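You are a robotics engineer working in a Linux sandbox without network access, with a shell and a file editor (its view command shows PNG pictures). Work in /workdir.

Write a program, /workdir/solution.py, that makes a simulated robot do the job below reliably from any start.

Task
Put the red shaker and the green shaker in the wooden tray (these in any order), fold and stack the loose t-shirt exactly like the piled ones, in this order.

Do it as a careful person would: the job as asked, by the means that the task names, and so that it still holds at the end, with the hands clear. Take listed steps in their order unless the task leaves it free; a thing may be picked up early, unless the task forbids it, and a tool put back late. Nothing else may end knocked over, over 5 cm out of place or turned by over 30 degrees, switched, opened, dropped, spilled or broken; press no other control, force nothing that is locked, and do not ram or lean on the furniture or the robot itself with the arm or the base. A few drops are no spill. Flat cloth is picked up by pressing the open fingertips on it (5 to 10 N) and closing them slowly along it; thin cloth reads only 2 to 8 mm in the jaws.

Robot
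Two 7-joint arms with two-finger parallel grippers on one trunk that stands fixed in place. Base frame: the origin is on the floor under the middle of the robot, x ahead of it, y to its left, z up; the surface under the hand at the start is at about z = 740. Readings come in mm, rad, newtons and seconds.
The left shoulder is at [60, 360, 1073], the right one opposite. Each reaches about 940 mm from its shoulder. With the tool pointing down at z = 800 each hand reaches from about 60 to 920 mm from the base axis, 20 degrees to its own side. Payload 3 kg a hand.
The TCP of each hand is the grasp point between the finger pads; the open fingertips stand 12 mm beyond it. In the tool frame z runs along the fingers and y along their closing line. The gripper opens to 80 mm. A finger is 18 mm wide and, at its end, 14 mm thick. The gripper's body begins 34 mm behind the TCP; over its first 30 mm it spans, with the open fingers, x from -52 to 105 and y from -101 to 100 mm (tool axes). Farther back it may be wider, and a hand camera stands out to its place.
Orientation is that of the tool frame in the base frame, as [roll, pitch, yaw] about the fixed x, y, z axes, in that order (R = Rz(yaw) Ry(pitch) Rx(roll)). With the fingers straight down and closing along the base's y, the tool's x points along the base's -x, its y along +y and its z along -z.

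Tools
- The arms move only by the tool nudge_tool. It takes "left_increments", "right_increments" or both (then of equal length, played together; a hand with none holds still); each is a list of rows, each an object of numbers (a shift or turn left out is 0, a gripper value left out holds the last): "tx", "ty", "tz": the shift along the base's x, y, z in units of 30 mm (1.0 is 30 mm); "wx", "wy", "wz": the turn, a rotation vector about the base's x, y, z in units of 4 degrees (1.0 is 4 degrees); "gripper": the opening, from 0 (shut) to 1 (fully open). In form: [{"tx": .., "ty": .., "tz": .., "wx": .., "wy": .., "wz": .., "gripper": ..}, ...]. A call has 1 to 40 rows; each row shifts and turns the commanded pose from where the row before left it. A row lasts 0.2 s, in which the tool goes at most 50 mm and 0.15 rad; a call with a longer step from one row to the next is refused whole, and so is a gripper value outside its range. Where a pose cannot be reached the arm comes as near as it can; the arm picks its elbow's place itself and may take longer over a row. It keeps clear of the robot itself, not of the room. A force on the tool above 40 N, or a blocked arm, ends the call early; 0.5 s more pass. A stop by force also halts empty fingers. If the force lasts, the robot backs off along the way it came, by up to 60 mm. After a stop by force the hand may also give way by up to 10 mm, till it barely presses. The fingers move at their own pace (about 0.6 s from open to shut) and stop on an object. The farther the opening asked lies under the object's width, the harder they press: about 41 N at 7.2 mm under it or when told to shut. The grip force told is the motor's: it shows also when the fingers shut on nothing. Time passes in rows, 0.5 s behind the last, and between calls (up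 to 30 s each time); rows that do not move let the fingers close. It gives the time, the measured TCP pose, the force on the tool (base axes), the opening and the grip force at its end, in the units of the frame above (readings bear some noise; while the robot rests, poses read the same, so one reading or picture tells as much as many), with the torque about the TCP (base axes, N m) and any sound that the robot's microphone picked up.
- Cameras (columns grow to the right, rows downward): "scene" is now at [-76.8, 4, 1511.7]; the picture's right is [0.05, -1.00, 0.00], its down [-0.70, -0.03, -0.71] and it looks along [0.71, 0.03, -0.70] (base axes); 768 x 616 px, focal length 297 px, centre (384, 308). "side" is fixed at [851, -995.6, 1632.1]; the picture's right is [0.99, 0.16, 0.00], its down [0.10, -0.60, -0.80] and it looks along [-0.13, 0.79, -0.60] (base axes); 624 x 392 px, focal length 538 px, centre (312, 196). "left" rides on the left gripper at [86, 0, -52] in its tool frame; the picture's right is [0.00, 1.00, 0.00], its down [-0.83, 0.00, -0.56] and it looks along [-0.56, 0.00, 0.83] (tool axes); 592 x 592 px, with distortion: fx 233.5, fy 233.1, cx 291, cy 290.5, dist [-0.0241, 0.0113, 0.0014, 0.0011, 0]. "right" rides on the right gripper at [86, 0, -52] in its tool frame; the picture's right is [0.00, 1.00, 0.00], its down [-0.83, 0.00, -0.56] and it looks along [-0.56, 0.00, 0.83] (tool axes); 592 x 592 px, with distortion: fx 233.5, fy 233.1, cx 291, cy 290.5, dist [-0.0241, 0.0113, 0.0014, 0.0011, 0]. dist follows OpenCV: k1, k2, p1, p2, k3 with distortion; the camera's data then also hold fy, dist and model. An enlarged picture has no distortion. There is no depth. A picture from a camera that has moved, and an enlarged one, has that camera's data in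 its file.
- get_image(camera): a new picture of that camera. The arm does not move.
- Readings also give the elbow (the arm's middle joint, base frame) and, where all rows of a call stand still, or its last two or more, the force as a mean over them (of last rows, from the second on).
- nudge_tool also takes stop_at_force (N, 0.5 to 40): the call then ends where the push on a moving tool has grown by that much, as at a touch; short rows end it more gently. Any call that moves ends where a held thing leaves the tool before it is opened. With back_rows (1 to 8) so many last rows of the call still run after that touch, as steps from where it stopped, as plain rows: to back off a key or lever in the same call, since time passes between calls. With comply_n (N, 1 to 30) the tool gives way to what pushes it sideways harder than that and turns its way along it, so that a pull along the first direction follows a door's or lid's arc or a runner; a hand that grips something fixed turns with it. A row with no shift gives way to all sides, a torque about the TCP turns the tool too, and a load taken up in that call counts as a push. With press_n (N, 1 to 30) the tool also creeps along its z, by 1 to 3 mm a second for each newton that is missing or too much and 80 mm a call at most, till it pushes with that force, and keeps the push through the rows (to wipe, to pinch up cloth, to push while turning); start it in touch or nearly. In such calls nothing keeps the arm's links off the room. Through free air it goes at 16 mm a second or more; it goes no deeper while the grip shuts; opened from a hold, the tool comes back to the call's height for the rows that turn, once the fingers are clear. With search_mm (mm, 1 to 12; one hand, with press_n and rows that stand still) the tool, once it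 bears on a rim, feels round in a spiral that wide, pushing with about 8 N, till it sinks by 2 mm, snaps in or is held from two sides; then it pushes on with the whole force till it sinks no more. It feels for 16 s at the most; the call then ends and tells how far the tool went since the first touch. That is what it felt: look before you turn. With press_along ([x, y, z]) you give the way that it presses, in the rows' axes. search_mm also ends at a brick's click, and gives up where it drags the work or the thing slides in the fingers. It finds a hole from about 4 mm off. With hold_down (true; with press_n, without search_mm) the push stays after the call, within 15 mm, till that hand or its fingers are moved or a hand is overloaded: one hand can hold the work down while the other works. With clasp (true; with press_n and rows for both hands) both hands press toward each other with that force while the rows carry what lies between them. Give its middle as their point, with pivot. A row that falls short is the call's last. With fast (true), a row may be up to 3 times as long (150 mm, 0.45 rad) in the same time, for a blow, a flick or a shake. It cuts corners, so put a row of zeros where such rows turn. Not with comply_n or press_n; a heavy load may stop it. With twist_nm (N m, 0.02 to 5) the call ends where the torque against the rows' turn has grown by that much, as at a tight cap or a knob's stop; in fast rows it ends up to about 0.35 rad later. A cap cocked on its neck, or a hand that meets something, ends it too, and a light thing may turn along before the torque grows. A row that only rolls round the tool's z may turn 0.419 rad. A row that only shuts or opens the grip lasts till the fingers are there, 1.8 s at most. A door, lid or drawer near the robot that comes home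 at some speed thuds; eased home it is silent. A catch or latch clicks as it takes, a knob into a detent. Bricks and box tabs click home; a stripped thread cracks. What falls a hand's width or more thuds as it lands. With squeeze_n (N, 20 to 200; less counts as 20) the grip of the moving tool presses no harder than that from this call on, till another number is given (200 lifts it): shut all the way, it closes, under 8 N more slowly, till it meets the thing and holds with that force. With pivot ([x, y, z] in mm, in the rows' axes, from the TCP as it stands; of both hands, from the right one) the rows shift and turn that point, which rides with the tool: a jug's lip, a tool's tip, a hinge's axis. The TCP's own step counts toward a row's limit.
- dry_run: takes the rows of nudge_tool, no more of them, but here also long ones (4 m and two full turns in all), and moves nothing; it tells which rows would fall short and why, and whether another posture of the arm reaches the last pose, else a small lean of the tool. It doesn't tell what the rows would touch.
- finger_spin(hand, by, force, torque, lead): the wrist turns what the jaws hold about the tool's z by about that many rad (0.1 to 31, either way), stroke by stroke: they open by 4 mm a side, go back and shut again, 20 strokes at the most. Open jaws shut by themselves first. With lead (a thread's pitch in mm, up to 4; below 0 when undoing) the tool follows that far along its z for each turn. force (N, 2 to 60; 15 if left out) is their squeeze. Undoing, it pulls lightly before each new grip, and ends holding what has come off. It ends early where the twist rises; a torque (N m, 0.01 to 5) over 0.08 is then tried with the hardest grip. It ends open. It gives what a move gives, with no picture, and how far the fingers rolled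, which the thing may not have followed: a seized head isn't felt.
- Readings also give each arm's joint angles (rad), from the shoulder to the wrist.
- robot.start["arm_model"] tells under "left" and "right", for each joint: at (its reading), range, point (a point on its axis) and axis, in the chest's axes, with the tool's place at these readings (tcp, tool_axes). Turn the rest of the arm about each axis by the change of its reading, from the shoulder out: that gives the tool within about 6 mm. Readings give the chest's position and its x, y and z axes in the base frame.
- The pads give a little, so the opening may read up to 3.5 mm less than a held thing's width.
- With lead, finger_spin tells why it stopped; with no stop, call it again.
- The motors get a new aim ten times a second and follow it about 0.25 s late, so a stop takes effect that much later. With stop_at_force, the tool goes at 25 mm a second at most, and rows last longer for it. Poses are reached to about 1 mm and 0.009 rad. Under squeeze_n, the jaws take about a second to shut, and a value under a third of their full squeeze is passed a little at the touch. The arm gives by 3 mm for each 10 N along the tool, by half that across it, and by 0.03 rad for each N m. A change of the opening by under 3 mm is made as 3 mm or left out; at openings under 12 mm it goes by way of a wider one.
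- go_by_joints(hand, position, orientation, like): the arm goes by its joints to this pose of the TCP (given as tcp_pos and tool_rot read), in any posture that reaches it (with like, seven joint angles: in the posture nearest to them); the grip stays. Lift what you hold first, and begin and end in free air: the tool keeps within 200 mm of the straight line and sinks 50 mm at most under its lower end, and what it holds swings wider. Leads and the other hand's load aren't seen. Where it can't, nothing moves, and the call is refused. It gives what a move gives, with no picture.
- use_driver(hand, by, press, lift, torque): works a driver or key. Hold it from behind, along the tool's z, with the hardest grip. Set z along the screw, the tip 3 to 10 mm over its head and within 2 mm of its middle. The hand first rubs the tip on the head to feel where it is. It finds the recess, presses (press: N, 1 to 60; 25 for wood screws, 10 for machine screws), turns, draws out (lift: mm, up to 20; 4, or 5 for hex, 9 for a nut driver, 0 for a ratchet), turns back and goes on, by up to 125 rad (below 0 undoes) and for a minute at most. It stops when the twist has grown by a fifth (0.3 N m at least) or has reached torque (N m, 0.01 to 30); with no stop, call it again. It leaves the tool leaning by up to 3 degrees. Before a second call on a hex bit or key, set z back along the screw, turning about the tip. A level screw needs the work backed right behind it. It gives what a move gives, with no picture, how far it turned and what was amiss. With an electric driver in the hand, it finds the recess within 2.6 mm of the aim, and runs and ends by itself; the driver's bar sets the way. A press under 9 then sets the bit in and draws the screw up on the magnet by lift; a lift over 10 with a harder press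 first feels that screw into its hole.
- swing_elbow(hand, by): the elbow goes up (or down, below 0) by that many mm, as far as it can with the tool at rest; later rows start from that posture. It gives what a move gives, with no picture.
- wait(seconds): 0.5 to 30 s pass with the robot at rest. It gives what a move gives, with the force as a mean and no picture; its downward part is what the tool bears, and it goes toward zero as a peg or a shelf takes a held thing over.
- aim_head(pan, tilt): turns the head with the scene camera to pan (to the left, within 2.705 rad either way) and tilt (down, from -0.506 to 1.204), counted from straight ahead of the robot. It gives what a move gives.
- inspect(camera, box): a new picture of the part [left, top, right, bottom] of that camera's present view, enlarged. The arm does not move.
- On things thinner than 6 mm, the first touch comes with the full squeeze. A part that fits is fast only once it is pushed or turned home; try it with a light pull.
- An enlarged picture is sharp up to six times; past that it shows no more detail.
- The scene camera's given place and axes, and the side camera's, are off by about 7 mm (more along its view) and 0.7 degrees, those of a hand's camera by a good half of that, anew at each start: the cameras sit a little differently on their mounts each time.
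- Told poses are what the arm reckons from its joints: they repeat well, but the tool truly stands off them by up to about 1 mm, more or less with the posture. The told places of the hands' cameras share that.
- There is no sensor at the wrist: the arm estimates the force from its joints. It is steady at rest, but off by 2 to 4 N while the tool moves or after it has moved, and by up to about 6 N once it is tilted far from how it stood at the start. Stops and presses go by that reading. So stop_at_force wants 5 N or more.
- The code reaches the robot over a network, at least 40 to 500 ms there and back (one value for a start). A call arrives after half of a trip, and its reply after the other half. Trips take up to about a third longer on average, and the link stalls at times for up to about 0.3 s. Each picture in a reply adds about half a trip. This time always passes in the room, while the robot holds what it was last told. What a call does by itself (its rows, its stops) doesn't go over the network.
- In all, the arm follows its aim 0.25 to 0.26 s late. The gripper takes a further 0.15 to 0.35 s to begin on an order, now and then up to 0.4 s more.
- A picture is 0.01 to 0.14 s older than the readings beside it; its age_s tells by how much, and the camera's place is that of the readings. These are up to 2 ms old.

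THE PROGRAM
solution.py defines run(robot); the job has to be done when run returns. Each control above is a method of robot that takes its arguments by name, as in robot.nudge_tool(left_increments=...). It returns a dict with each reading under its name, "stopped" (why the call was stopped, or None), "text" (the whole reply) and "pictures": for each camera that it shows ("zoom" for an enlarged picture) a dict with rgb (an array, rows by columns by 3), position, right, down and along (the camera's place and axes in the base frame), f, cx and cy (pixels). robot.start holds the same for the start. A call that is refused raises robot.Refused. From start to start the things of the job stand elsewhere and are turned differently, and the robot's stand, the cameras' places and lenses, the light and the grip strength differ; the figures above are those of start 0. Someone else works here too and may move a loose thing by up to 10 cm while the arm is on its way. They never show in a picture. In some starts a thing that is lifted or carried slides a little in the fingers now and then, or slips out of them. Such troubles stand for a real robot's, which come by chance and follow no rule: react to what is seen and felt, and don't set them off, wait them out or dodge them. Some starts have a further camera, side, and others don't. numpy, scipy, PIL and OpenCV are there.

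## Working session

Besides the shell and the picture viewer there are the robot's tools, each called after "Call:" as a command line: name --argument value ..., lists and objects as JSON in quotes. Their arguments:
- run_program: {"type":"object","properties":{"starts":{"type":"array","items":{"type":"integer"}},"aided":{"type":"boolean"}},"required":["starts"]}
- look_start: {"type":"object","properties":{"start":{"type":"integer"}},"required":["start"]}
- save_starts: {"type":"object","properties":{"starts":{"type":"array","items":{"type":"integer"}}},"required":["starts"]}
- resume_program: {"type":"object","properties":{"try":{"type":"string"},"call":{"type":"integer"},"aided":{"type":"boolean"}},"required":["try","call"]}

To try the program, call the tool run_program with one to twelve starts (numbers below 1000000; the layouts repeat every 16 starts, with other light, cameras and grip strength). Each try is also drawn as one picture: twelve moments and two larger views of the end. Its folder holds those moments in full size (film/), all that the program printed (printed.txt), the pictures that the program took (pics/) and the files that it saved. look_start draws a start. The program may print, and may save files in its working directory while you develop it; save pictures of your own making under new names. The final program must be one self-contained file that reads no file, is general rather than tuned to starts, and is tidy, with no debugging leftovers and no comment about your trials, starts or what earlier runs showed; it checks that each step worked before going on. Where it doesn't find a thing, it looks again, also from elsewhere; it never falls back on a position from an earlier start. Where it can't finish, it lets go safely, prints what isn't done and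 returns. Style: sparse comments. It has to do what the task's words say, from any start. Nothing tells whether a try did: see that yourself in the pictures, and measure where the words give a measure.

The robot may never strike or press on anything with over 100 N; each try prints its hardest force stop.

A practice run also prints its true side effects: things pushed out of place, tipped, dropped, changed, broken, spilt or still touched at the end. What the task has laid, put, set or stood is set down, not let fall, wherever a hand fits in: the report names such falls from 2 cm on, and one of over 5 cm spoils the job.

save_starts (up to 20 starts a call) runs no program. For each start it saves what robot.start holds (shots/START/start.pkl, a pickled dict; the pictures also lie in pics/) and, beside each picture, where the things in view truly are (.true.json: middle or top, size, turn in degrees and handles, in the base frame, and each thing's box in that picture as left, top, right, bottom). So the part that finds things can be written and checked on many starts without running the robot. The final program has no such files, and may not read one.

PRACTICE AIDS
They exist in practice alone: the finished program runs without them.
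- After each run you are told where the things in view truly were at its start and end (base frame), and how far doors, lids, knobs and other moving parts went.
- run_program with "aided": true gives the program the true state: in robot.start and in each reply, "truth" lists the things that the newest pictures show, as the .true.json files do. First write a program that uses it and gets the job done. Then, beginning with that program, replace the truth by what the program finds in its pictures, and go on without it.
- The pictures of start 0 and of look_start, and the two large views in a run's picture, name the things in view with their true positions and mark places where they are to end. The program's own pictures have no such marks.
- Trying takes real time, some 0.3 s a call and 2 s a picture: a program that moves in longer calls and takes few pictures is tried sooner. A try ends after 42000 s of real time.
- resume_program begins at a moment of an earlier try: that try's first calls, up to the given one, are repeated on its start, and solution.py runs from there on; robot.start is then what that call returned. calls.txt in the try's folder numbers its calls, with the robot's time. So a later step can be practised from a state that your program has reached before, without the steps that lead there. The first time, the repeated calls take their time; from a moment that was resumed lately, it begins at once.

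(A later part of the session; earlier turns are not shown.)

```bash
cd /workdir && cat src/e_cloth.py src/d_shape.py
```

```text
# ---------------------------------------------------------------- handling cloth

NORTH = math.pi / 2
NO_LEAN = np.zeros(2)
BARE_WITHIN = 0.9


def lean_apart(a, b):
    """How far hands at two places have to lean away from each other."""
    return np.interp(math.dist(a[:2], b[:2]), [190, 280], [0.35, 0.0])


class Cloth:
    """Looks at the shirt, pinches it, carries it and lets it go. A point is x, y and a height above the table."""

    def __init__(self, bench, tray):
        self.bench, self.arms, self.tray = bench, bench.arms, tray
        self.line, self.twist = NORTH, {'left': -math.pi, 'right': 0.0}
        self.pile = self.find_pile()
        right, self.left = self.measure_room()
        self.grid = Grid((bench.front + 2, right - 150), (bench.back + 20, self.left + 40), 2.0)

    def from_above(self, xy):
        """A picture from a hand's camera straight above a place."""
        arms = self.arms
        hand = min(HANDS, key=lambda h: np.linalg.norm(xy - arms.shoulder[h][:2]))
        outward = arms.bearing(hand, xy)
        p = pose(xy, self.bench.table + 380, outward - SIDE[hand] * 3.0, 0.45 * heading(outward))
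        p[:3] -= rotation(p).apply(HAND_CAMERA)
        arms.travel(hand, p)
        arms.play({'grip': {hand: FULL_OPENING}})
        picture = arms.picture(hand)
        arms.travel(hand, self.bench.parked(hand), splay=0.35)
        return picture

    def find_pile(self):
        xy = self.bench.pile_seen
        for _ in range(3):
            pile = self.measure_pile(xy)
            if pile and (np.abs(pile.half - PILE_HALF) < 15).all():
                return pile
            seen, _ = self.bench.garments(self.bench.overview())
            xy = (seen or pile).centre if seen or pile else xy
        raise Trouble('the pile was not found')

    def measure_pile(self, xy, views=(220, 0)):
        """The pile near a place, from pictures taken so far to its left; None if it or its print does not show."""
        self.bench.park()
        blobs = [self.patch_at(self.from_above(xy + [0, aside]), xy) for aside in views]
        return Pile(blobs, self.bench.table) if all(b and len(printed_pixels(b)) > 30 for b in blobs) else None

    def patch_at(self, picture, xy):
        blobs = [b for b in picture.blobs(picture.colour('yellow'), self.bench.table + 35, 100)
                 if b.area > 18000 and np.linalg.norm(b.centre - xy) < 140]
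        return min(blobs, key=lambda b: np.linalg.norm(b.centre - xy), default=None)

    def measure_room(self):
        """From where to where along y the table is free beside the pile."""
        bench = self.bench
        bench.park()
        picture = bench.overview(left=720)
        bench.map_table(picture)
        grid = bench.grid
        cloth = ndimage.binary_dilation(grid.sample(picture, picture.colour('yellow'), bench.table) > 0.5, iterations=15)
        x, y = grid.xy[:, 0, 0], grid.xy[0, :, 1]
        taken = (~(bench.bare | cloth))[(x > bench.front + 40) & (x < bench.front + 320)].mean(0) > 0.1
        right = self.pile.outline()[:, 1].max()
        return right, y[taken & (y > right + 600)].min(initial=right + 750)

    def shadow(self, picture, thing, height, level):
        box = [(a, b, z) for a, b in (thing.half + 16) * [[1, 1], [1, -1], [-1, 1], [-1, -1]] for z in (0, height)]
        seen = picture.onto_level(placed(box, thing.centre, thing.angle, self.bench.table), level)
        return self.grid.fill(cv2.convexHull(seen.astype(np.float32))[:, 0])

    def head_picture(self):
        corners = [[*self.grid.xy[i, j], self.bench.table] for i in (0, -1) for j in (0, -1)]
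        corners += [[*xy, self.bench.table] for xy in self.pile.centre + 190 * COMPASS]
        return self.arms.picture('scene', self.bench.head_view.box_round(corners))

    def covered(self, picture, level):
        mask = self.grid.sample(picture, picture.colour('yellow') | picture.colour('red'), level) > 0.5
        mask &= ~self.shadow(picture, self.pile, self.pile.height + 5, level)
        mask &= ~self.shadow(picture, self.tray, TRAY_HEIGHT + 15, level)
        return tidied(mask)

    def look(self, thickness=6.0, above=None):
        """The loose shirt's silhouette from the head, or from above a place; None if it does not show."""
        self.bench.park()
        picture, level = self.head_picture() if above is None else self.from_above(above), self.bench.table + thickness / 2
        self.pile.follow(self.patch_at(picture, self.pile.centre))
        printed = self.grid.sample(picture, picture.colour('red'), level) > 0.5
        return silhouette(self.grid, self.covered(picture, level), printed)

    def look_hanging(self):
        """The silhouette in the upright plane through both hands."""
        (x, right), left, top = self.tip('right'), self.tip('left')[1], self.arms.aim['left'][2]
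        grid = Grid((self.bench.table + 4, right - 90), (top + 30, left + 70), 2.0)
        corners = [[x, grid.xy[i, j, 1], grid.xy[i, j, 0]] for i in (0, -1) for j in (0, -1)]
        picture = self.arms.picture('scene', self.bench.head_view.box_round(corners)).upright()
        yellow, red = (grid.sample(picture, picture.colour(c), -x) > 0.5 for c in ('yellow', 'red'))
        red &= (grid.xy[..., 0] > top - 190) & (grid.xy[..., 1] > right + 50)
        return silhouette(grid, tidied(yellow | red), red)

    def footprint(self, shape):
        """The silhouette without what only seems covered, behind high folds."""
        bench, arms = self.bench, self.arms
        yaw = arms.bearing('left', shape.centre) - 0.95 * math.pi
        arms.travel('left', bench.leant('left', pose(shape.centre, bench.table + 300, yaw)))
        arms.play({'grip': {'left': FULL_OPENING}})
        picture = arms.picture('left')
        usable = np.ones(picture.light.shape)
        usable[int(picture.centre[1] + 0.22 * picture.focal[1]):] = 0
        bare = ~self.covered(picture, bench.table + 3) & (self.grid.sample(picture, usable, bench.table + 3) > 0.99)
        return silhouette(self.grid, ndimage.binary_opening(shape.mask & ~bare, iterations=2), np.zeros_like(bare))

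    def at(self, hand, point, yaw, lean):
        """The pose with the fingertips at a point."""
        p = pose(point, self.bench.touch[hand] + point[2], yaw, lean)
        along = rotation(p).apply([0, 0, 1])
        p[:3] -= FINGERTIP * (along + [0, 0, 1]) - [0, 0, 6 * math.hypot(*along[:2])]
        return p

    def tip(self, hand):
        p = self.arms.aim[hand]
        return p[:2] + FINGERTIP * rotation(p).apply([0, 0, 1])[:2]

    def span(self):
        return math.dist(self.tip('left'), self.tip('right'))

    def middle(self):
        return (self.tip('left') + self.tip('right')) / 2

    def hits(self, p):
        hull = p[:3] + rotation(p).apply(HAND_HULL)
        floor = np.full(len(hull), 8.0)
        for thing, height in ((self.pile, self.pile.height + 7), (self.tray, TRAY_HEIGHT + 20)):
            floor[(np.abs(relative(hull, thing.centre, thing.angle)) < thing.half + 12).all(1)] = height
            if (np.abs(relative(p, thing.centre, thing.angle)) < thing.half + 28).all() and p[2] < self.bench.table + height:
                return True
        floor[hull[:, 1] > self.left] = 130
        floor[hull[:, 0] > self.bench.back] = 170
        return bool((hull[:, 2] < self.bench.table + floor).any())

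    def carrying(self, hand, point, yaw, lean=NO_LEAN):
        """The pose for holding cloth at a point, leant outward as far as the reach asks and the room allows."""
        outward, p = heading(self.arms.bearing(hand, point)), self.at(hand, point, yaw, lean)
        for more in np.arange(0.05, 0.9, 0.05):
            further = self.at(hand, point, yaw, lean + more * outward)
            if self.arms.slack(hand, p) >= 12 or self.hits(further) or np.linalg.norm(further[4:]) > 0.95:
                break
            p = further
        return p

    def touching(self, hand, xy, yaw, least=None, turns=(0.0, 0.2, -0.2, 0.4, -0.4), height=0.0):
        """A pose with both fingertips down, leant by at least so much towards the yaw; None if there is none."""
        outward = heading(self.arms.bearing(hand, xy))
        options = [(abs(turn) + 0.7 * abs(lean - (least or 0.0)) + 3 * askew, turn, lean, askew)
                   for turn in turns for lean in np.arange(-0.6, 0.61, 0.05) for askew in (0.0, 0.08)
                   if least is None or lean > least - 0.03]
        for _, turn, lean, askew in sorted(options):
            across = leftward(heading(yaw + turn))
            p = self.at(hand, [*xy, height], yaw + turn,
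                        lean * heading(yaw + turn) + askew * np.sign(across @ outward) * across)
            if self.arms.slack(hand, p) >= 8 and not self.hits(p):
                return p
        return None

    def pair_poses(self, sites):
        """Poses for pinching at two places, with the fingers closing across the line between them."""
        line = NORTH + wrap(angle_of(sites['left'] - sites['right']) - NORTH)
        apart = lean_apart(*sites.values())
        turns = (0.0, 0.12, -0.12) if apart > 0.33 else (0.0, 0.2, -0.2, 0.4, -0.4, 0.7, -0.7)
        poses = {h: self.touching(h, sites[h], line - math.pi * (h == 'left'), apart or None, turns) for h in HANDS}
        return poses if -0.3 < line < 3.3 and all(p is not None for p in poses.values()) else None

    def pinch(self, poses, openings, thickness=None, least=0.0, press=7, strokes=1):
        """Pinches the cloth, and again more widely where less than the least thickness is caught.
        Gives the openings that took it, or None."""
        arms = self.arms
        crowded = len(poses) == 2 and math.dist(poses['left'][:2], poses['right'][:2]) < 400
        for h, p in poses.items():
            arms.travel(h, shifted(p, (0, 110 * SIDE[h] * crowded), 160))
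        way = [{**{h: shifted(p, z=90) for h, p in poses.items()}, 'grip': openings}]
        hands = poses
        for retries in (2, 1, 0):
            if not (self.lower(hands, way, thickness) and self.close(hands, openings, press, strokes)):
                return None
            hands = {h: p for h, p in poses.items() if arms.opening(h) < least}
            if not (hands and retries and self.holds(poses)):
                break
            openings = {h: min(opening + 12 * (h in hands), FULL_OPENING) for h, opening in openings.items()}
            way = [{'grip': dict.fromkeys(hands, 22)}, {h: shifted(p, z=38) for h, p in hands.items()},
                   {'grip': {h: openings[h] for h in hands}}]
        return openings if self.holds(poses) else None

    def lower(self, poses, way, thickness):
        def above(height):
            return {h: shifted(p, z=height) for h, p in poses.items()}

        if thickness is None:
            stopped = self.arms.play(*way, above(35))
            self.arms.play(above(-4), stop_at_force=6)
        else:
            stopped = self.arms.play(*way, above(thickness + 25), {**above(thickness + 1), 'speed': 60})
        log('down', hs(self.arms, *poses))  # DEV
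        off = [self.arms.measured(h, 0.0) - p for h, p in poses.items()]
        return not stopped and all(np.linalg.norm(d[:2]) < 7 and (thickness is None or d[2] < thickness + 12) for d in off)

    def close(self, poses, openings, press, strokes):
        """Presses on the cloth and shuts the fingers. On the bare table they would jam, so there they rise first."""
        arms = self.arms
        if arms.play({**{h: arms.aim[h] for h in poses}, 'rows': 6}, press_n=press):
            return False
        log('pressed', {h: round(arms.aim[h][2] - p[2], 1) for h, p in poses.items()}, hs(arms, *poses))  # DEV
        bare = [h for h, p in poses.items() if arms.aim[h][2] - p[2] < BARE_WITHIN]
        if bare:
            arms.play({h: shifted(arms.aim[h], z=4.5) for h in bare}, {'rows': 1}, {'grip': dict.fromkeys(bare, 0)},
                      {'rows': 1}, squeeze_n=60)
        hands = [h for h in poses if h not in bare]
        steps = [{'grip': {h: max(13.0, openings[h] * (1 - k / strokes)) for h in hands}} for k in range(1, strokes)]
        last = [{'grip': dict.fromkeys(hands, 0)}, {'rows': 1}]
        stopped = hands and arms.play({h: arms.aim[h] for h in hands}, *steps, *last, press_n=press,
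                                      squeeze_n=200 if steps else 60)
        if stopped and 'force' not in stopped:
            stopped = arms.play(*last, press_n=press)
        log('shut', bare, hs(arms, *poses))  # DEV
        return not stopped

    def holds(self, hands=HANDS):
        return all(self.arms.shut[h] and 0.15 < self.arms.opening(h) < 25 for h in hands)

    def join(self):
        """From here on the hands turn with the line between them."""
        self.line = NORTH + wrap(angle_of(self.tip('left') - self.tip('right')) - NORTH)
        self.twist = {h: self.arms.aim[h][3] - self.line for h in HANDS}

    def both(self, points, line, tilt=NO_LEAN, **more):
        """The step that takes both hands to these points."""
        apart = lean_apart(*points.values()) * heading(line)
        return {**{h: self.carrying(h, points[h], line + self.twist[h], tilt - SIDE[h] * apart) for h in HANDS}, **more}

    def level(self, middle, line, span, height, **more):
        return self.both({h: [*(middle + SIDE[h] * span / 2 * heading(line)), height] for h in HANDS}, line, **more)

    def reaches(self, step):
        return all(self.arms.slack(h, step[h]) >= 6 for h in HANDS if h in step)

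    def carry(self, *steps, hands=HANDS, **options):
        """Gives whether the steps were played to their end with the cloth still held."""
        return not self.arms.play(*steps, **options) and self.holds(hands)

    def let_go(self, sweep=(0.0, 0.0), opening=30, hands=HANDS):
        """Opens the fingers and wipes the pinched pleat over in that direction."""
        arms, sweep = self.arms, np.asarray(sweep)
        arms.play({'grip': dict.fromkeys(hands, opening)}, {'rows': 1},
                  {**{h: shifted(arms.aim[h], sweep, 2) for h in hands}, 'speed': 80},
                  {**{h: shifted(arms.aim[h], 1.3 * sweep, 70) for h in hands}, 'speed': 180}, squeeze_n=200)

# ---------------------------------------------------------------- the shirt's shape

# One half of the flat shirt: along its axis from the hem, and sideways.
HEM, ARMPIT, CUFF, SLEEVE, SHOULDER, NECK = (0, 155), (240, 157), (228, 191), (305, 254), (380, 142), (432, 53)
HALF_PATTERN = np.array([HEM, ARMPIT, CUFF, SLEEVE, SHOULDER, NECK, (420, 22)], float)
PATTERN = np.vstack([HALF_PATTERN, HALF_PATTERN[::-1] * [1, -1]])
PRINT_MIDDLE, COLLAR_RISE, PILE_HALF = (260.0, 0.0), 12.0, (100.0, 90.0)
STEP = 5.0


def resampled(polygon, step=STEP):
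    """Evenly spaced points round a polygon, and their outward normals."""
    closed = np.vstack([polygon, polygon[:1]])
    along = np.append(0, np.cumsum(np.linalg.norm(np.diff(closed, axis=0), axis=1)))
    points = np.column_stack([np.interp(np.arange(0, along[-1], step), along, c) for c in closed.T])
    if cv2.contourArea(points.astype(np.float32), oriented=True) < 0:
        points = points[::-1]
    tangents = np.roll(points, -2, 0) - np.roll(points, 2, 0)
    return points, tangents[:, ::-1] * [1, -1] / np.maximum(np.linalg.norm(tangents, axis=1, keepdims=True), 1e-6)


def tidied(mask):
    return ndimage.binary_closing(ndimage.binary_opening(mask, iterations=2), iterations=3)


def silhouette(grid, mask, printed):
    """The largest patch of a mask of cloth; None if it is too small for a shirt."""
    labels, _ = ndimage.label(mask)
    areas = np.bincount(labels[mask], minlength=1) * grid.cell ** 2
    return Silhouette(grid, ndimage.binary_fill_holes(labels == areas.argmax()), printed) if areas.max() > 4000 else None


class Silhouette:
    """A patch of cloth, and where the print shows in it."""

    def __init__(self, grid, mask, printed):
        printed = grid.xy[ndimage.binary_opening(printed & mask)]
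        self.grid, self.mask, self.printed = grid, mask, printed if len(printed) > 30 else printed[:0]
        contour = max(cv2.findContours(mask.astype(np.uint8), cv2.RETR_EXTERNAL, cv2.CHAIN_APPROX_NONE)[0], key=len)
        outline = ndimage.gaussian_filter1d(grid.place(contour[:, 0, ::-1]), 1.2, axis=0, mode='wrap')
        self.points, self.normals = resampled(outline)
        self.points += self.normals * grid.cell / 2
        self.tree = spatial.cKDTree(np.hstack([self.points, 22 * self.normals]))
        self.area = mask.sum() * grid.cell ** 2
        self.centre = grid.xy[mask].mean(0)

    def tips(self):
        """The corners and lobes of the outline, each with the way that it points."""
        span = 7
        chords = self.points - (np.roll(self.points, span, 0) + np.roll(self.points, -span, 0)) / 2
        bulge = np.sum(chords * self.normals, 1)
        peaks = (bulge > 8) & (bulge == ndimage.maximum_filter1d(bulge, 11, mode='wrap'))
        return [(self.points[k], unit(chords[k])) for k in np.flatnonzero(peaks)]


def shoulder_line(sideways):
    return np.interp(abs(sideways), [NECK[1], SHOULDER[1]], [NECK[0], SHOULDER[0]])


def folded_half(hem, shoulder):
    """Half the outline once the side is folded in, so far from the axis at the hem and at the shoulder."""
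    return np.array([(0, hem), (shoulder_line(shoulder), shoulder), *HALF_PATTERN[-2:]], float)


def joined(left_half, right_half):
    return np.vstack([left_half, right_half[::-1] * [1, -1]])


class Fit:
    """A flat outline, or its part round a point, laid where its edges run along the silhouette's."""

    def __init__(self, shape, origin, angle, outline=PATTERN, part=None):
        self.shape, self.origin, self.angle = shape, np.array(origin, float), angle
        self.points, self.normals = resampled(outline)
        tolerances = (16, 14, 12, 10, 8, 7, 6)
        if part is not None:
            near = np.linalg.norm(self.points - part, axis=1) < 135
            self.points, self.normals, tolerances = self.points[near], self.normals[near], (32, 26, 20, *tolerances)
        for tolerance in tolerances:
            points, normals, gaps, weights = self.agreement(tolerance)
            middle = weights @ points / max(weights.sum(), 1e-9)
            arms = (points - middle) / 150
            slopes = np.column_stack([normals, arms[:, 0] * normals[:, 1] - arms[:, 1] * normals[:, 0]])
            move = np.linalg.solve(slopes.T * weights @ slopes + 0.5 * np.eye(3), slopes.T @ (weights * gaps))
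            self.origin = placed(self.origin - middle, middle + move[:2], move[2] / 150)
            self.angle += move[2] / 150
        self.matched = self.agreement(12)[3]
        outline = outline.astype(np.float32)
        self.beyond = np.array([-cv2.pointPolygonTest(outline, (float(a), float(b)), True)
                                for a, b in self.local(shape.points)])
        self.score = STEP * (self.matched.sum() - np.clip((self.beyond - 12) / 50, 0, 1).sum())
        if len(shape.printed):
            self.score += 150 - 2.5 * min(np.linalg.norm(shape.printed.mean(0) - self.place(PRINT_MIDDLE)), 100)

    def place(self, local):
        return placed(local, self.origin, self.angle)

    def local(self, points):
        return relative(points, self.origin, self.angle)

    def agreement(self, tolerance):
        points, normals = self.place(self.points), placed(self.normals, np.zeros(2), self.angle)
        unlike, nearest = self.shape.tree.query(np.hstack([points, 22 * normals]))
        gaps = np.sum((self.shape.points[nearest] - points) * normals, 1)
        return points, normals, gaps, np.exp(-0.5 * (unlike / (tolerance + 2)) ** 4)

    def seen(self, local, radius):
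        """The share of the outline round this point that shows in the silhouette."""
        return self.matched[np.linalg.norm(self.points - local, axis=1) < radius].mean()

    def edge(self, axis, sign, low, high):
        """Where the silhouette ends along (0) or across (1) the pattern, between two places on the other axis."""
        points, normals = self.local(self.shape.points), placed(self.shape.normals, np.zeros(2), -self.angle)
        chosen = (normals[:, axis] * sign > 0.5) & (points[:, 1 - axis] > low) & (points[:, 1 - axis] < high)
        return np.median(points[chosen, axis]) if chosen.any() else math.nan

    def site(self, local, radius=50):
        """Where a point near the outline lies, going by the edges next to it."""
        _, normals, gaps, weights = self.agreement(16)
        weights = weights * (np.linalg.norm(self.points - local, axis=1) < radius)
        return self.place(local) + np.linalg.solve(normals.T * weights @ normals + 0.7 * np.eye(2),
                                                   normals.T @ (weights * gaps))


def fit_pattern(shape, expected=None, cell=12.0):
    """Lets pairs of like edges vote for where the pattern lies, and refines the best places.
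    Given the middle of the hem and the way to the collar, it looks only near that."""
    points, normals = resampled(PATTERN)
    grid = Grid(shape.centre - 900, shape.centre + 900, cell)
    places = []
    for angle in expected[1] + np.radians(np.arange(-18, 19, 6)) if expected else np.radians(np.arange(0, 360, 6)):
        i, j = np.nonzero(shape.normals @ placed(normals, np.zeros(2), angle).T > 0.97)
        origins = shape.points[i] - placed(points[j], np.zeros(2), angle)
        votes = np.zeros(grid.shape)
        np.add.at(votes, tuple(np.clip(np.round(grid.index(origins)).astype(int), 0, grid.shape[0] - 1).T), 1)
        votes = ndimage.gaussian_filter(votes, 0.8)
        if expected:
            votes *= np.linalg.norm(grid.xy - expected[0], axis=-1) < 70
        peaks = np.argwhere((votes == ndimage.maximum_filter(votes, 5)) & (votes > 0.6 * votes.max()))
        places += [(votes[tuple(k)], grid.place(k), angle) for k in peaks]
    places.sort(key=lambda p: -p[0])
    return max((Fit(shape, origin, angle) for _, origin, angle in places[:70]), key=lambda f: f.score, default=None)


class Side:
    """One side of the shirt (k = 1 or -1): the pattern fitted round its corner of the hem and round its shoulder,
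    each None unless it lies flat. Once opened, the shirt may have a pleat across the chest that turns the shoulder
    about the armpit."""

    def __init__(self, fit, k, opened):
        self.fit, self.k = fit, k
        corner, armpit = np.array(HEM) * [1, k], np.array(ARMPIT) * [1, k]
        hems = [Fit(fit.shape, fit.place((along, 0)), fit.angle, part=corner) for along in ((0, 40, -40) if opened else (0,))]
        hems = [f for f in hems if f.seen((0, k * 105), 45) > 0.75 and f.seen((60, k * 155), 60) > 0.6
                and abs(f.angle - fit.angle) < 0.35]
        nearly_flat = opened and fit.seen((0, k * 60), 55) > 0.8 and fit.seen((130, k * 155), 70) > 0.5
        self.hem = max(hems, key=lambda f: f.matched.sum(), default=fit if nearly_flat else None)
        body = self.hem if opened and self.hem else fit
        angles = body.angle - k * np.array((0.0, 0.2, 0.4, 0.6) if opened else (0.0,))
        shoulders = [Fit(fit.shape, placed(-armpit, body.place(armpit), a), a, part=(355, k * 150)) for a in angles]
        shoulders = [f for f, a in zip(shoulders, angles) if abs(f.angle - a) < 0.25 and f.seen((385, k * 135), 60) > 0.8
                     and max(f.seen((410, k * 60), 35), f.seen((295, k * 235), 45)) > 0.7]
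        collar = Fit(fit.shape, fit.origin, fit.angle, part=(400, 0))
        flat_collar = (opened and abs(collar.angle - fit.angle) < 0.25 and collar.seen((410, k * 85), 45) > 0.75
                       and collar.seen((410, -k * 60), 55) > 0.6)
        self.shoulder = max(shoulders, key=lambda f: f.matched.sum(), default=collar if flat_collar else None)
        log('side', k, 'hem', len(hems), nearly_flat, 'collar %.2f %.2f' % (collar.seen((410, k * 85), 45), collar.seen((410, -k * 60), 55)), 'shoulder', len(shoulders), self.shoulder and '%.2f turn %.2f' % (self.shoulder.matched.mean(), k * (body.angle - self.shoulder.angle)))  # DEV

    def tip_near(self, local):
        xy = self.fit.place(np.array(local) * [1, self.k])
        return min((tip - 18 * way for tip, way in self.fit.shape.tips() if math.dist(tip, xy) < 100),
                   key=lambda tip: math.dist(tip, xy), default=None)

    def sleeve(self):
        if self.shoulder and self.shoulder.seen((295, self.k * 235), 45) > 0.5:
            return self.shoulder.site((303, self.k * 222))
        return self.tip_near(SLEEVE)


def printed_pixels(blob):
    return np.argwhere(blob.picture.colour('red') & (blob.filled() > 0))[:, ::-1]


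class Pile:
    """The folded shirts as a box: its middle, the way that the collars point, half sizes and height."""

    def __init__(self, blobs, table):
        self.table, self.blobs = table, blobs
        prints = [printed_pixels(b) for b in blobs]

        def marks(height):
            return np.array([b.picture.on_level(p, table + height).mean(0) for b, p in zip(blobs, prints)])

        self.height = min(np.arange(10.0, 130.0), key=lambda height: marks(height).var(0).sum())
        middle, mark = blobs[-1].centre, marks(self.height).mean(0)
        v = optimize.least_squares(lambda v: np.concatenate([b.misfit(self.corners(v[:2], v[2], v[3:])) for b in blobs]),
                                   [*middle, angle_of(middle - mark), *PILE_HALF], loss='soft_l1', f_scale=2).x
        self.centre, self.angle, self.half = v[:2], v[2], v[3:]
        self.mark = relative(mark, self.centre, self.angle)

    def corners(self, centre, angle, half):
        rim = np.sign(COMPASS + 1e-6) * (half - 14) + 14 * COMPASS
        rims = [np.column_stack([rim, np.full(len(rim), z)]) for z in (8, self.height - 6)]
        collar = [(half[0] + COLLAR_RISE, k * NECK[1], self.height - 6) for k in (-1, 1)]
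        return placed(np.vstack([*rims, collar]), centre, angle, self.table)

    def outline(self):
        return self.corners(self.centre, self.angle, self.half)[:, :2]

    def follow(self, blob, least=5.0, tolerance=4.0):
        """Takes over the place of a patch that has the pile's outline, if it has been moved."""
        if blob is not None:
            v, misfit = blob.fit(lambda v: self.corners(v[:2], v[2], self.half), [*blob.centre, self.angle])
            log('follow', v, misfit)  # DEV
            if misfit < tolerance and (np.linalg.norm(v[:2] - self.centre) > least or abs(v[2] - self.angle) > least / 120):
                self.centre, self.angle = v[:2], v[2]
```

```bash
cd /workdir && ls tmp/src_019 && ls runs | tail -8 && grep -c "def variants" solution.py && python -c "import solution; print('ok')"
```

```text
a2_calib.py
a_core.py
b_shakers.py
c_bench.py
d_shape.py
e_cloth.py
f_shirt.py
g_job.py
z_dev.py
017_start4
017_start8
018_start33
018_start36
018_start39
018_start42
018_start43
018_start44
1
ok
```

Call:
run_program --starts '[52,59,34,41,47,37]' --aided true

```text
start 52: the program ran to its end; ended at 465 s after 191 calls; force stops 1, the hardest at 40 N; side effects: none; picture: runs/019_start52/film.png
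truly, at the start (base frame, mm): red shaker middle [440.0, -247.0, 760.0], turned 49.0 degrees; shaker tray top [828.0, -458.0, 745.0], turned -97.0 degrees; green shaker middle [636.0, -346.0, 760.0], turned 76.0 degrees; yellow t-shirt middle [580.0, -176.0, 766.0], its own corners (two of the hem, then the upper outer ends) [[599.0, -180.0, 741.0], [555.0, -129.0, 741.0], [527.0, -98.0, 745.0], [659.0, -236.0, 741.0]], the middle of its top edge [558.0, -63.0, 741.0], 24% lying open; folded yellow t-shirt middle [506.0, -555.0, 771.0], turned -89.0 degrees; folded yellow t-shirt middle [516.0, -551.0, 750.0], turned -92.0 degrees; pickup ring middle [525.0, -735.0, 744.0], turned -90.0 degrees; tension nut middle [499.0, 299.0, 818.0], turned -90.0 degrees; gold pickup middle [660.0, -735.0, 752.0], turned -90.0 degrees; pickup ring middle [525.0, -820.0, 744.0], turned -90.0 degrees
truly, at the end (base frame, mm): red shaker middle [822.0, -427.0, 764.0], turned 54.0 degrees; shaker tray top [830.0, -458.0, 745.0], turned -97.0 degrees; green shaker middle [840.0, -473.0, 764.0], turned 75.0 degrees; yellow t-shirt middle [493.0, -536.0, 794.0], its own corners (two of the hem, then the upper outer ends) [[606.0, -514.0, 787.0], [584.0, -587.0, 790.0], [541.0, -577.0, 789.0], [542.0, -582.0, 803.0]], the middle of its top edge [601.0, -529.0, 788.0], 27% lying open; folded yellow t-shirt middle [497.0, -538.0, 771.0], turned -96.0 degrees; scrap tray middle [474.0, 585.0, 755.0], turned -90.0 degrees; folded yellow t-shirt middle [505.0, -541.0, 750.0], turned -96.0 degrees; drum hoop middle [560.0, 385.0, 806.0], turned -90.0 degrees; mesh head middle [549.0, 385.0, 800.0], turned -90.0 degrees; pickup ring middle [525.0, -735.0, 744.0], turned -90.0 degrees
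truly, parts that move: second window handle turns from 0 (shut) to 90 (open) degrees: 0 at the start, 0 to 0 on the way, 0 at the end

start 59: the program ran to its end; ended at 431 s after 173 calls; force stops 0; side effects: none; picture: runs/019_start59/film.png
truly, at the start (base frame, mm): red shaker middle [626.0, 65.0, 760.0], turned 14.0 degrees; shaker tray top [872.0, -105.0, 745.0], turned -80.0 degrees; green shaker middle [570.0, 212.0, 760.0], turned 118.0 degrees; yellow t-shirt middle [762.0, 241.0, 766.0], its own corners (two of the hem, then the upper outer ends) [[778.0, 232.0, 741.0], [754.0, 294.0, 741.0], [737.0, 333.0, 745.0], [815.0, 158.0, 741.0]], the middle of its top edge [779.0, 355.0, 741.0], 24% lying open; folded yellow t-shirt middle [599.0, -105.0, 771.0], turned -85.0 degrees; folded yellow t-shirt middle [611.0, -97.0, 750.0], turned -87.0 degrees; pickup ring middle [625.0, -285.0, 744.0], turned -90.0 degrees; gold pickup middle [760.0, -285.0, 752.0], turned -90.0 degrees; pickup ring middle [625.0, -370.0, 744.0], turned -90.0 degrees; wooden tray middle [872.0, -105.0, 757.0], turned -80.0 degrees; black pickup middle [760.0, -370.0, 752.0], turned -90.0 degrees
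truly, at the end (base frame, mm): red shaker middle [890.0, -77.0, 764.0], turned 84.0 degrees; shaker tray top [872.0, -105.0, 745.0], turned -80.0 degrees; green shaker middle [869.0, -124.0, 764.0], turned -50.0 degrees; yellow t-shirt middle [597.0, -100.0, 792.0], its own corners (two of the hem, then the upper outer ends) [[687.0, -7.0, 786.0], [703.0, -151.0, 786.0], [647.0, -112.0, 786.0], [683.0, -98.0, 788.0]], the middle of its top edge [707.0, -101.0, 783.0], 30% lying open; tension nut middle [599.0, 749.0, 818.0], turned -90.0 degrees

start 34: the program ran to its end; ended at 430 s after 188 calls; force stops 0; side effects: none; picture: runs/019_start34/film.png
truly, at the start (base frame, mm): red shaker middle [563.0, 45.0, 760.0], turned -14.0 degrees; shaker tray top [855.0, -145.0, 745.0], turned -122.0 degrees; green shaker middle [844.0, 221.0, 760.0], turned 94.0 degrees; yellow t-shirt middle [656.0, 279.0, 766.0], its own corners (two of the hem, then the upper outer ends) [[674.0, 275.0, 741.0], [631.0, 326.0, 741.0], [604.0, 358.0, 745.0], [733.0, 217.0, 741.0]], the middle of its top edge [637.0, 392.0, 741.0], 24% lying open; folded yellow t-shirt middle [600.0, -149.0, 771.0], turned -90.0 degrees; folded yellow t-shirt middle [610.0, -146.0, 750.0], turned -93.0 degrees; pickup ring middle [625.0, -335.0, 744.0], turned -90.0 degrees; gold pickup middle [760.0, -335.0, 752.0], turned -90.0 degrees; pickup ring middle [625.0, -420.0, 744.0], turned -90.0 degrees; wooden tray middle [855.0, -145.0, 757.0], turned -122.0 degrees; black pickup middle [760.0, -420.0, 752.0], turned -90.0 degrees
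truly, at the end (base frame, mm): red shaker middle [879.0, -124.0, 764.0], turned -53.0 degrees; shaker tray top [855.0, -145.0, 745.0], turned -122.0 degrees; green shaker middle [835.0, -173.0, 764.0], turned 146.0 degrees; yellow t-shirt middle [599.0, -149.0, 794.0], its own corners (two of the hem, then the upper outer ends) [[707.0, -96.0, 783.0], [702.0, -210.0, 790.0], [646.0, -152.0, 788.0], [653.0, -188.0, 801.0]], the middle of its top edge [710.0, -144.0, 783.0], 28% lying open; tension nut middle [599.0, 699.0, 818.0], turned -90.0 degrees

start 41: the program ran to its end; ended at 176 s after 86 calls; force stops 0; side effects: none; picture: runs/019_start41/film.png
truly, at the start (base frame, mm): red shaker middle [636.0, -18.0, 760.0], turned 80.0 degrees; shaker tray top [948.0, -215.0, 745.0], turned -89.0 degrees; green shaker middle [563.0, 34.0, 760.0], turned 107.0 degrees; yellow t-shirt middle [699.0, 142.0, 766.0], its own corners (two of the hem, then the upper outer ends) [[714.0, 131.0, 741.0], [699.0, 196.0, 741.0], [689.0, 237.0, 745.0], [740.0, 53.0, 741.0]], the middle of its top edge [733.0, 252.0, 741.0], 23% lying open; folded yellow t-shirt middle [595.0, -229.0, 771.0], turned -85.0 degrees; folded yellow t-shirt middle [607.0, -221.0, 750.0], turned -88.0 degrees; pickup ring middle [625.0, -435.0, 744.0], turned -90.0 degrees
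truly, at the end (base frame, mm): red shaker middle [933.0, -185.0, 764.0], turned -94.0 degrees; shaker tray top [942.0, -213.0, 745.0], turned -88.0 degrees; green shaker middle [933.0, -239.0, 764.0], turned 111.0 degrees; yellow t-shirt middle [699.0, 142.0, 766.0], its own corners (two of the hem, then the upper outer ends) [[714.0, 131.0, 741.0], [699.0, 196.0, 741.0], [689.0, 237.0, 745.0], [740.0, 53.0, 741.0]], the middle of its top edge [733.0, 252.0, 741.0], 23% lying open; tension nut middle [599.0, 598.0, 818.0], turned -90.0 degrees
Stopped: the pile was not found
Not done: the t-shirt is not folded and stacked.

start 47: the program ran to its end; ended at 533 s after 226 calls; force stops 0; side effects: none; picture: runs/019_start47/film.png
truly, at the start (base frame, mm): red shaker middle [491.0, -185.0, 760.0], turned -65.0 degrees; shaker tray top [801.0, -275.0, 745.0], turned -95.0 degrees; green shaker middle [412.0, -153.0, 760.0], turned 4.0 degrees; yellow t-shirt middle [540.0, 32.0, 766.0], its own corners (two of the hem, then the upper outer ends) [[558.0, 26.0, 741.0], [521.0, 82.0, 741.0], [497.0, 116.0, 745.0], [610.0, -38.0, 741.0]], the middle of its top edge [533.0, 146.0, 741.0], 24% lying open; folded yellow t-shirt middle [451.0, -403.0, 771.0], turned -84.0 degrees; folded yellow t-shirt middle [463.0, -394.0, 750.0], turned -87.0 degrees; pickup ring middle [475.0, -585.0, 744.0], turned -90.0 degrees; gold pickup middle [610.0, -585.0, 752.0], turned -90.0 degrees; pickup ring middle [475.0, -670.0, 744.0], turned -90.0 degrees; tension nut middle [449.0, 449.0, 818.0], turned -90.0 degrees; black pickup middle [610.0, -670.0, 752.0], turned -90.0 degrees; wooden tray middle [801.0, -275.0, 757.0], turned -95.0 degrees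; second window handle middle [928.0, 407.0, 1277.0], turned to 0.0 degrees (shut 0.0, open 90.0); drum hoop middle [510.0, 535.0, 806.0], turned -90.0 degrees
truly, at the end (base frame, mm): red shaker middle [802.0, -250.0, 764.0], turned 77.0 degrees; shaker tray top [799.0, -275.0, 745.0], turned -96.0 degrees; green shaker middle [778.0, -296.0, 764.0], turned 75.0 degrees; yellow t-shirt middle [626.0, 79.0, 747.0], its own corners (two of the hem, then the upper outer ends) [[453.0, -24.0, 745.0], [699.0, -197.0, 742.0], [495.0, 50.0, 742.0], [591.0, 280.0, 747.0]], the middle of its top edge [656.0, 256.0, 742.0], 55% lying open; tension nut middle [449.0, 449.0, 818.0], turned -90.0 degrees; drum hoop middle [510.0, 535.0, 806.0], turned -90.0 degrees; mesh head middle [499.0, 535.0, 800.0], turned -90.0 degrees; pickup ring middle [475.0, -585.0, 744.0], turned -90.0 degrees; scrap tray middle [424.0, 735.0, 755.0], turned -90.0 degrees; pickup ring middle [475.0, -670.0, 744.0], turned -90.0 degrees; folded yellow t-shirt middle [451.0, -402.0, 771.0], turned -84.0 degrees; folded yellow t-shirt middle [463.0, -394.0, 750.0], turned -87.0 degrees
truly, parts that move: second window handle turns from 0 (shut) to 90 (open) degrees: 0 at the start, 0 to 0 on the way, 0 at the end
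Stopped: the t-shirt could not be folded neatly
Not done: the t-shirt is not folded and stacked.

start 37: the program ran to its end; ended at 429 s after 171 calls; force stops 0; side effects: none; picture: runs/019_start37/film.png
truly, at the start (base frame, mm): red shaker middle [553.0, 179.0, 760.0], turned 110.0 degrees; shaker tray top [850.0, -93.0, 745.0], turned -96.0 degrees; green shaker middle [665.0, 41.0, 760.0], turned -125.0 degrees; yellow t-shirt middle [692.0, 272.0, 766.0], its own corners (two of the hem, then the upper outer ends) [[707.0, 261.0, 741.0], [689.0, 325.0, 741.0], [677.0, 366.0, 745.0], [736.0, 184.0, 741.0]], the middle of its top edge [721.0, 383.0, 741.0], 24% lying open; folded yellow t-shirt middle [599.0, -138.0, 771.0], turned -90.0 degrees; folded yellow t-shirt middle [609.0, -136.0, 750.0], turned -93.0 degrees; pickup ring middle [625.0, -335.0, 744.0], turned -90.0 degrees; pickup ring middle [625.0, -420.0, 744.0], turned -90.0 degrees; gold pickup middle [760.0, -335.0, 752.0], turned -90.0 degrees
truly, at the end (base frame, mm): red shaker middle [843.0, -113.0, 764.0], turned -63.0 degrees; shaker tray top [850.0, -93.0, 745.0], turned -96.0 degrees; green shaker middle [869.0, -65.0, 764.0], turned 75.0 degrees; yellow t-shirt middle [597.0, -139.0, 794.0], its own corners (two of the hem, then the upper outer ends) [[702.0, -94.0, 786.0], [702.0, -185.0, 790.0], [649.0, -139.0, 788.0], [663.0, -168.0, 800.0]], the middle of its top edge [705.0, -149.0, 788.0], 27% lying open; tension nut middle [599.0, 699.0, 818.0], turned -90.0 degrees
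```

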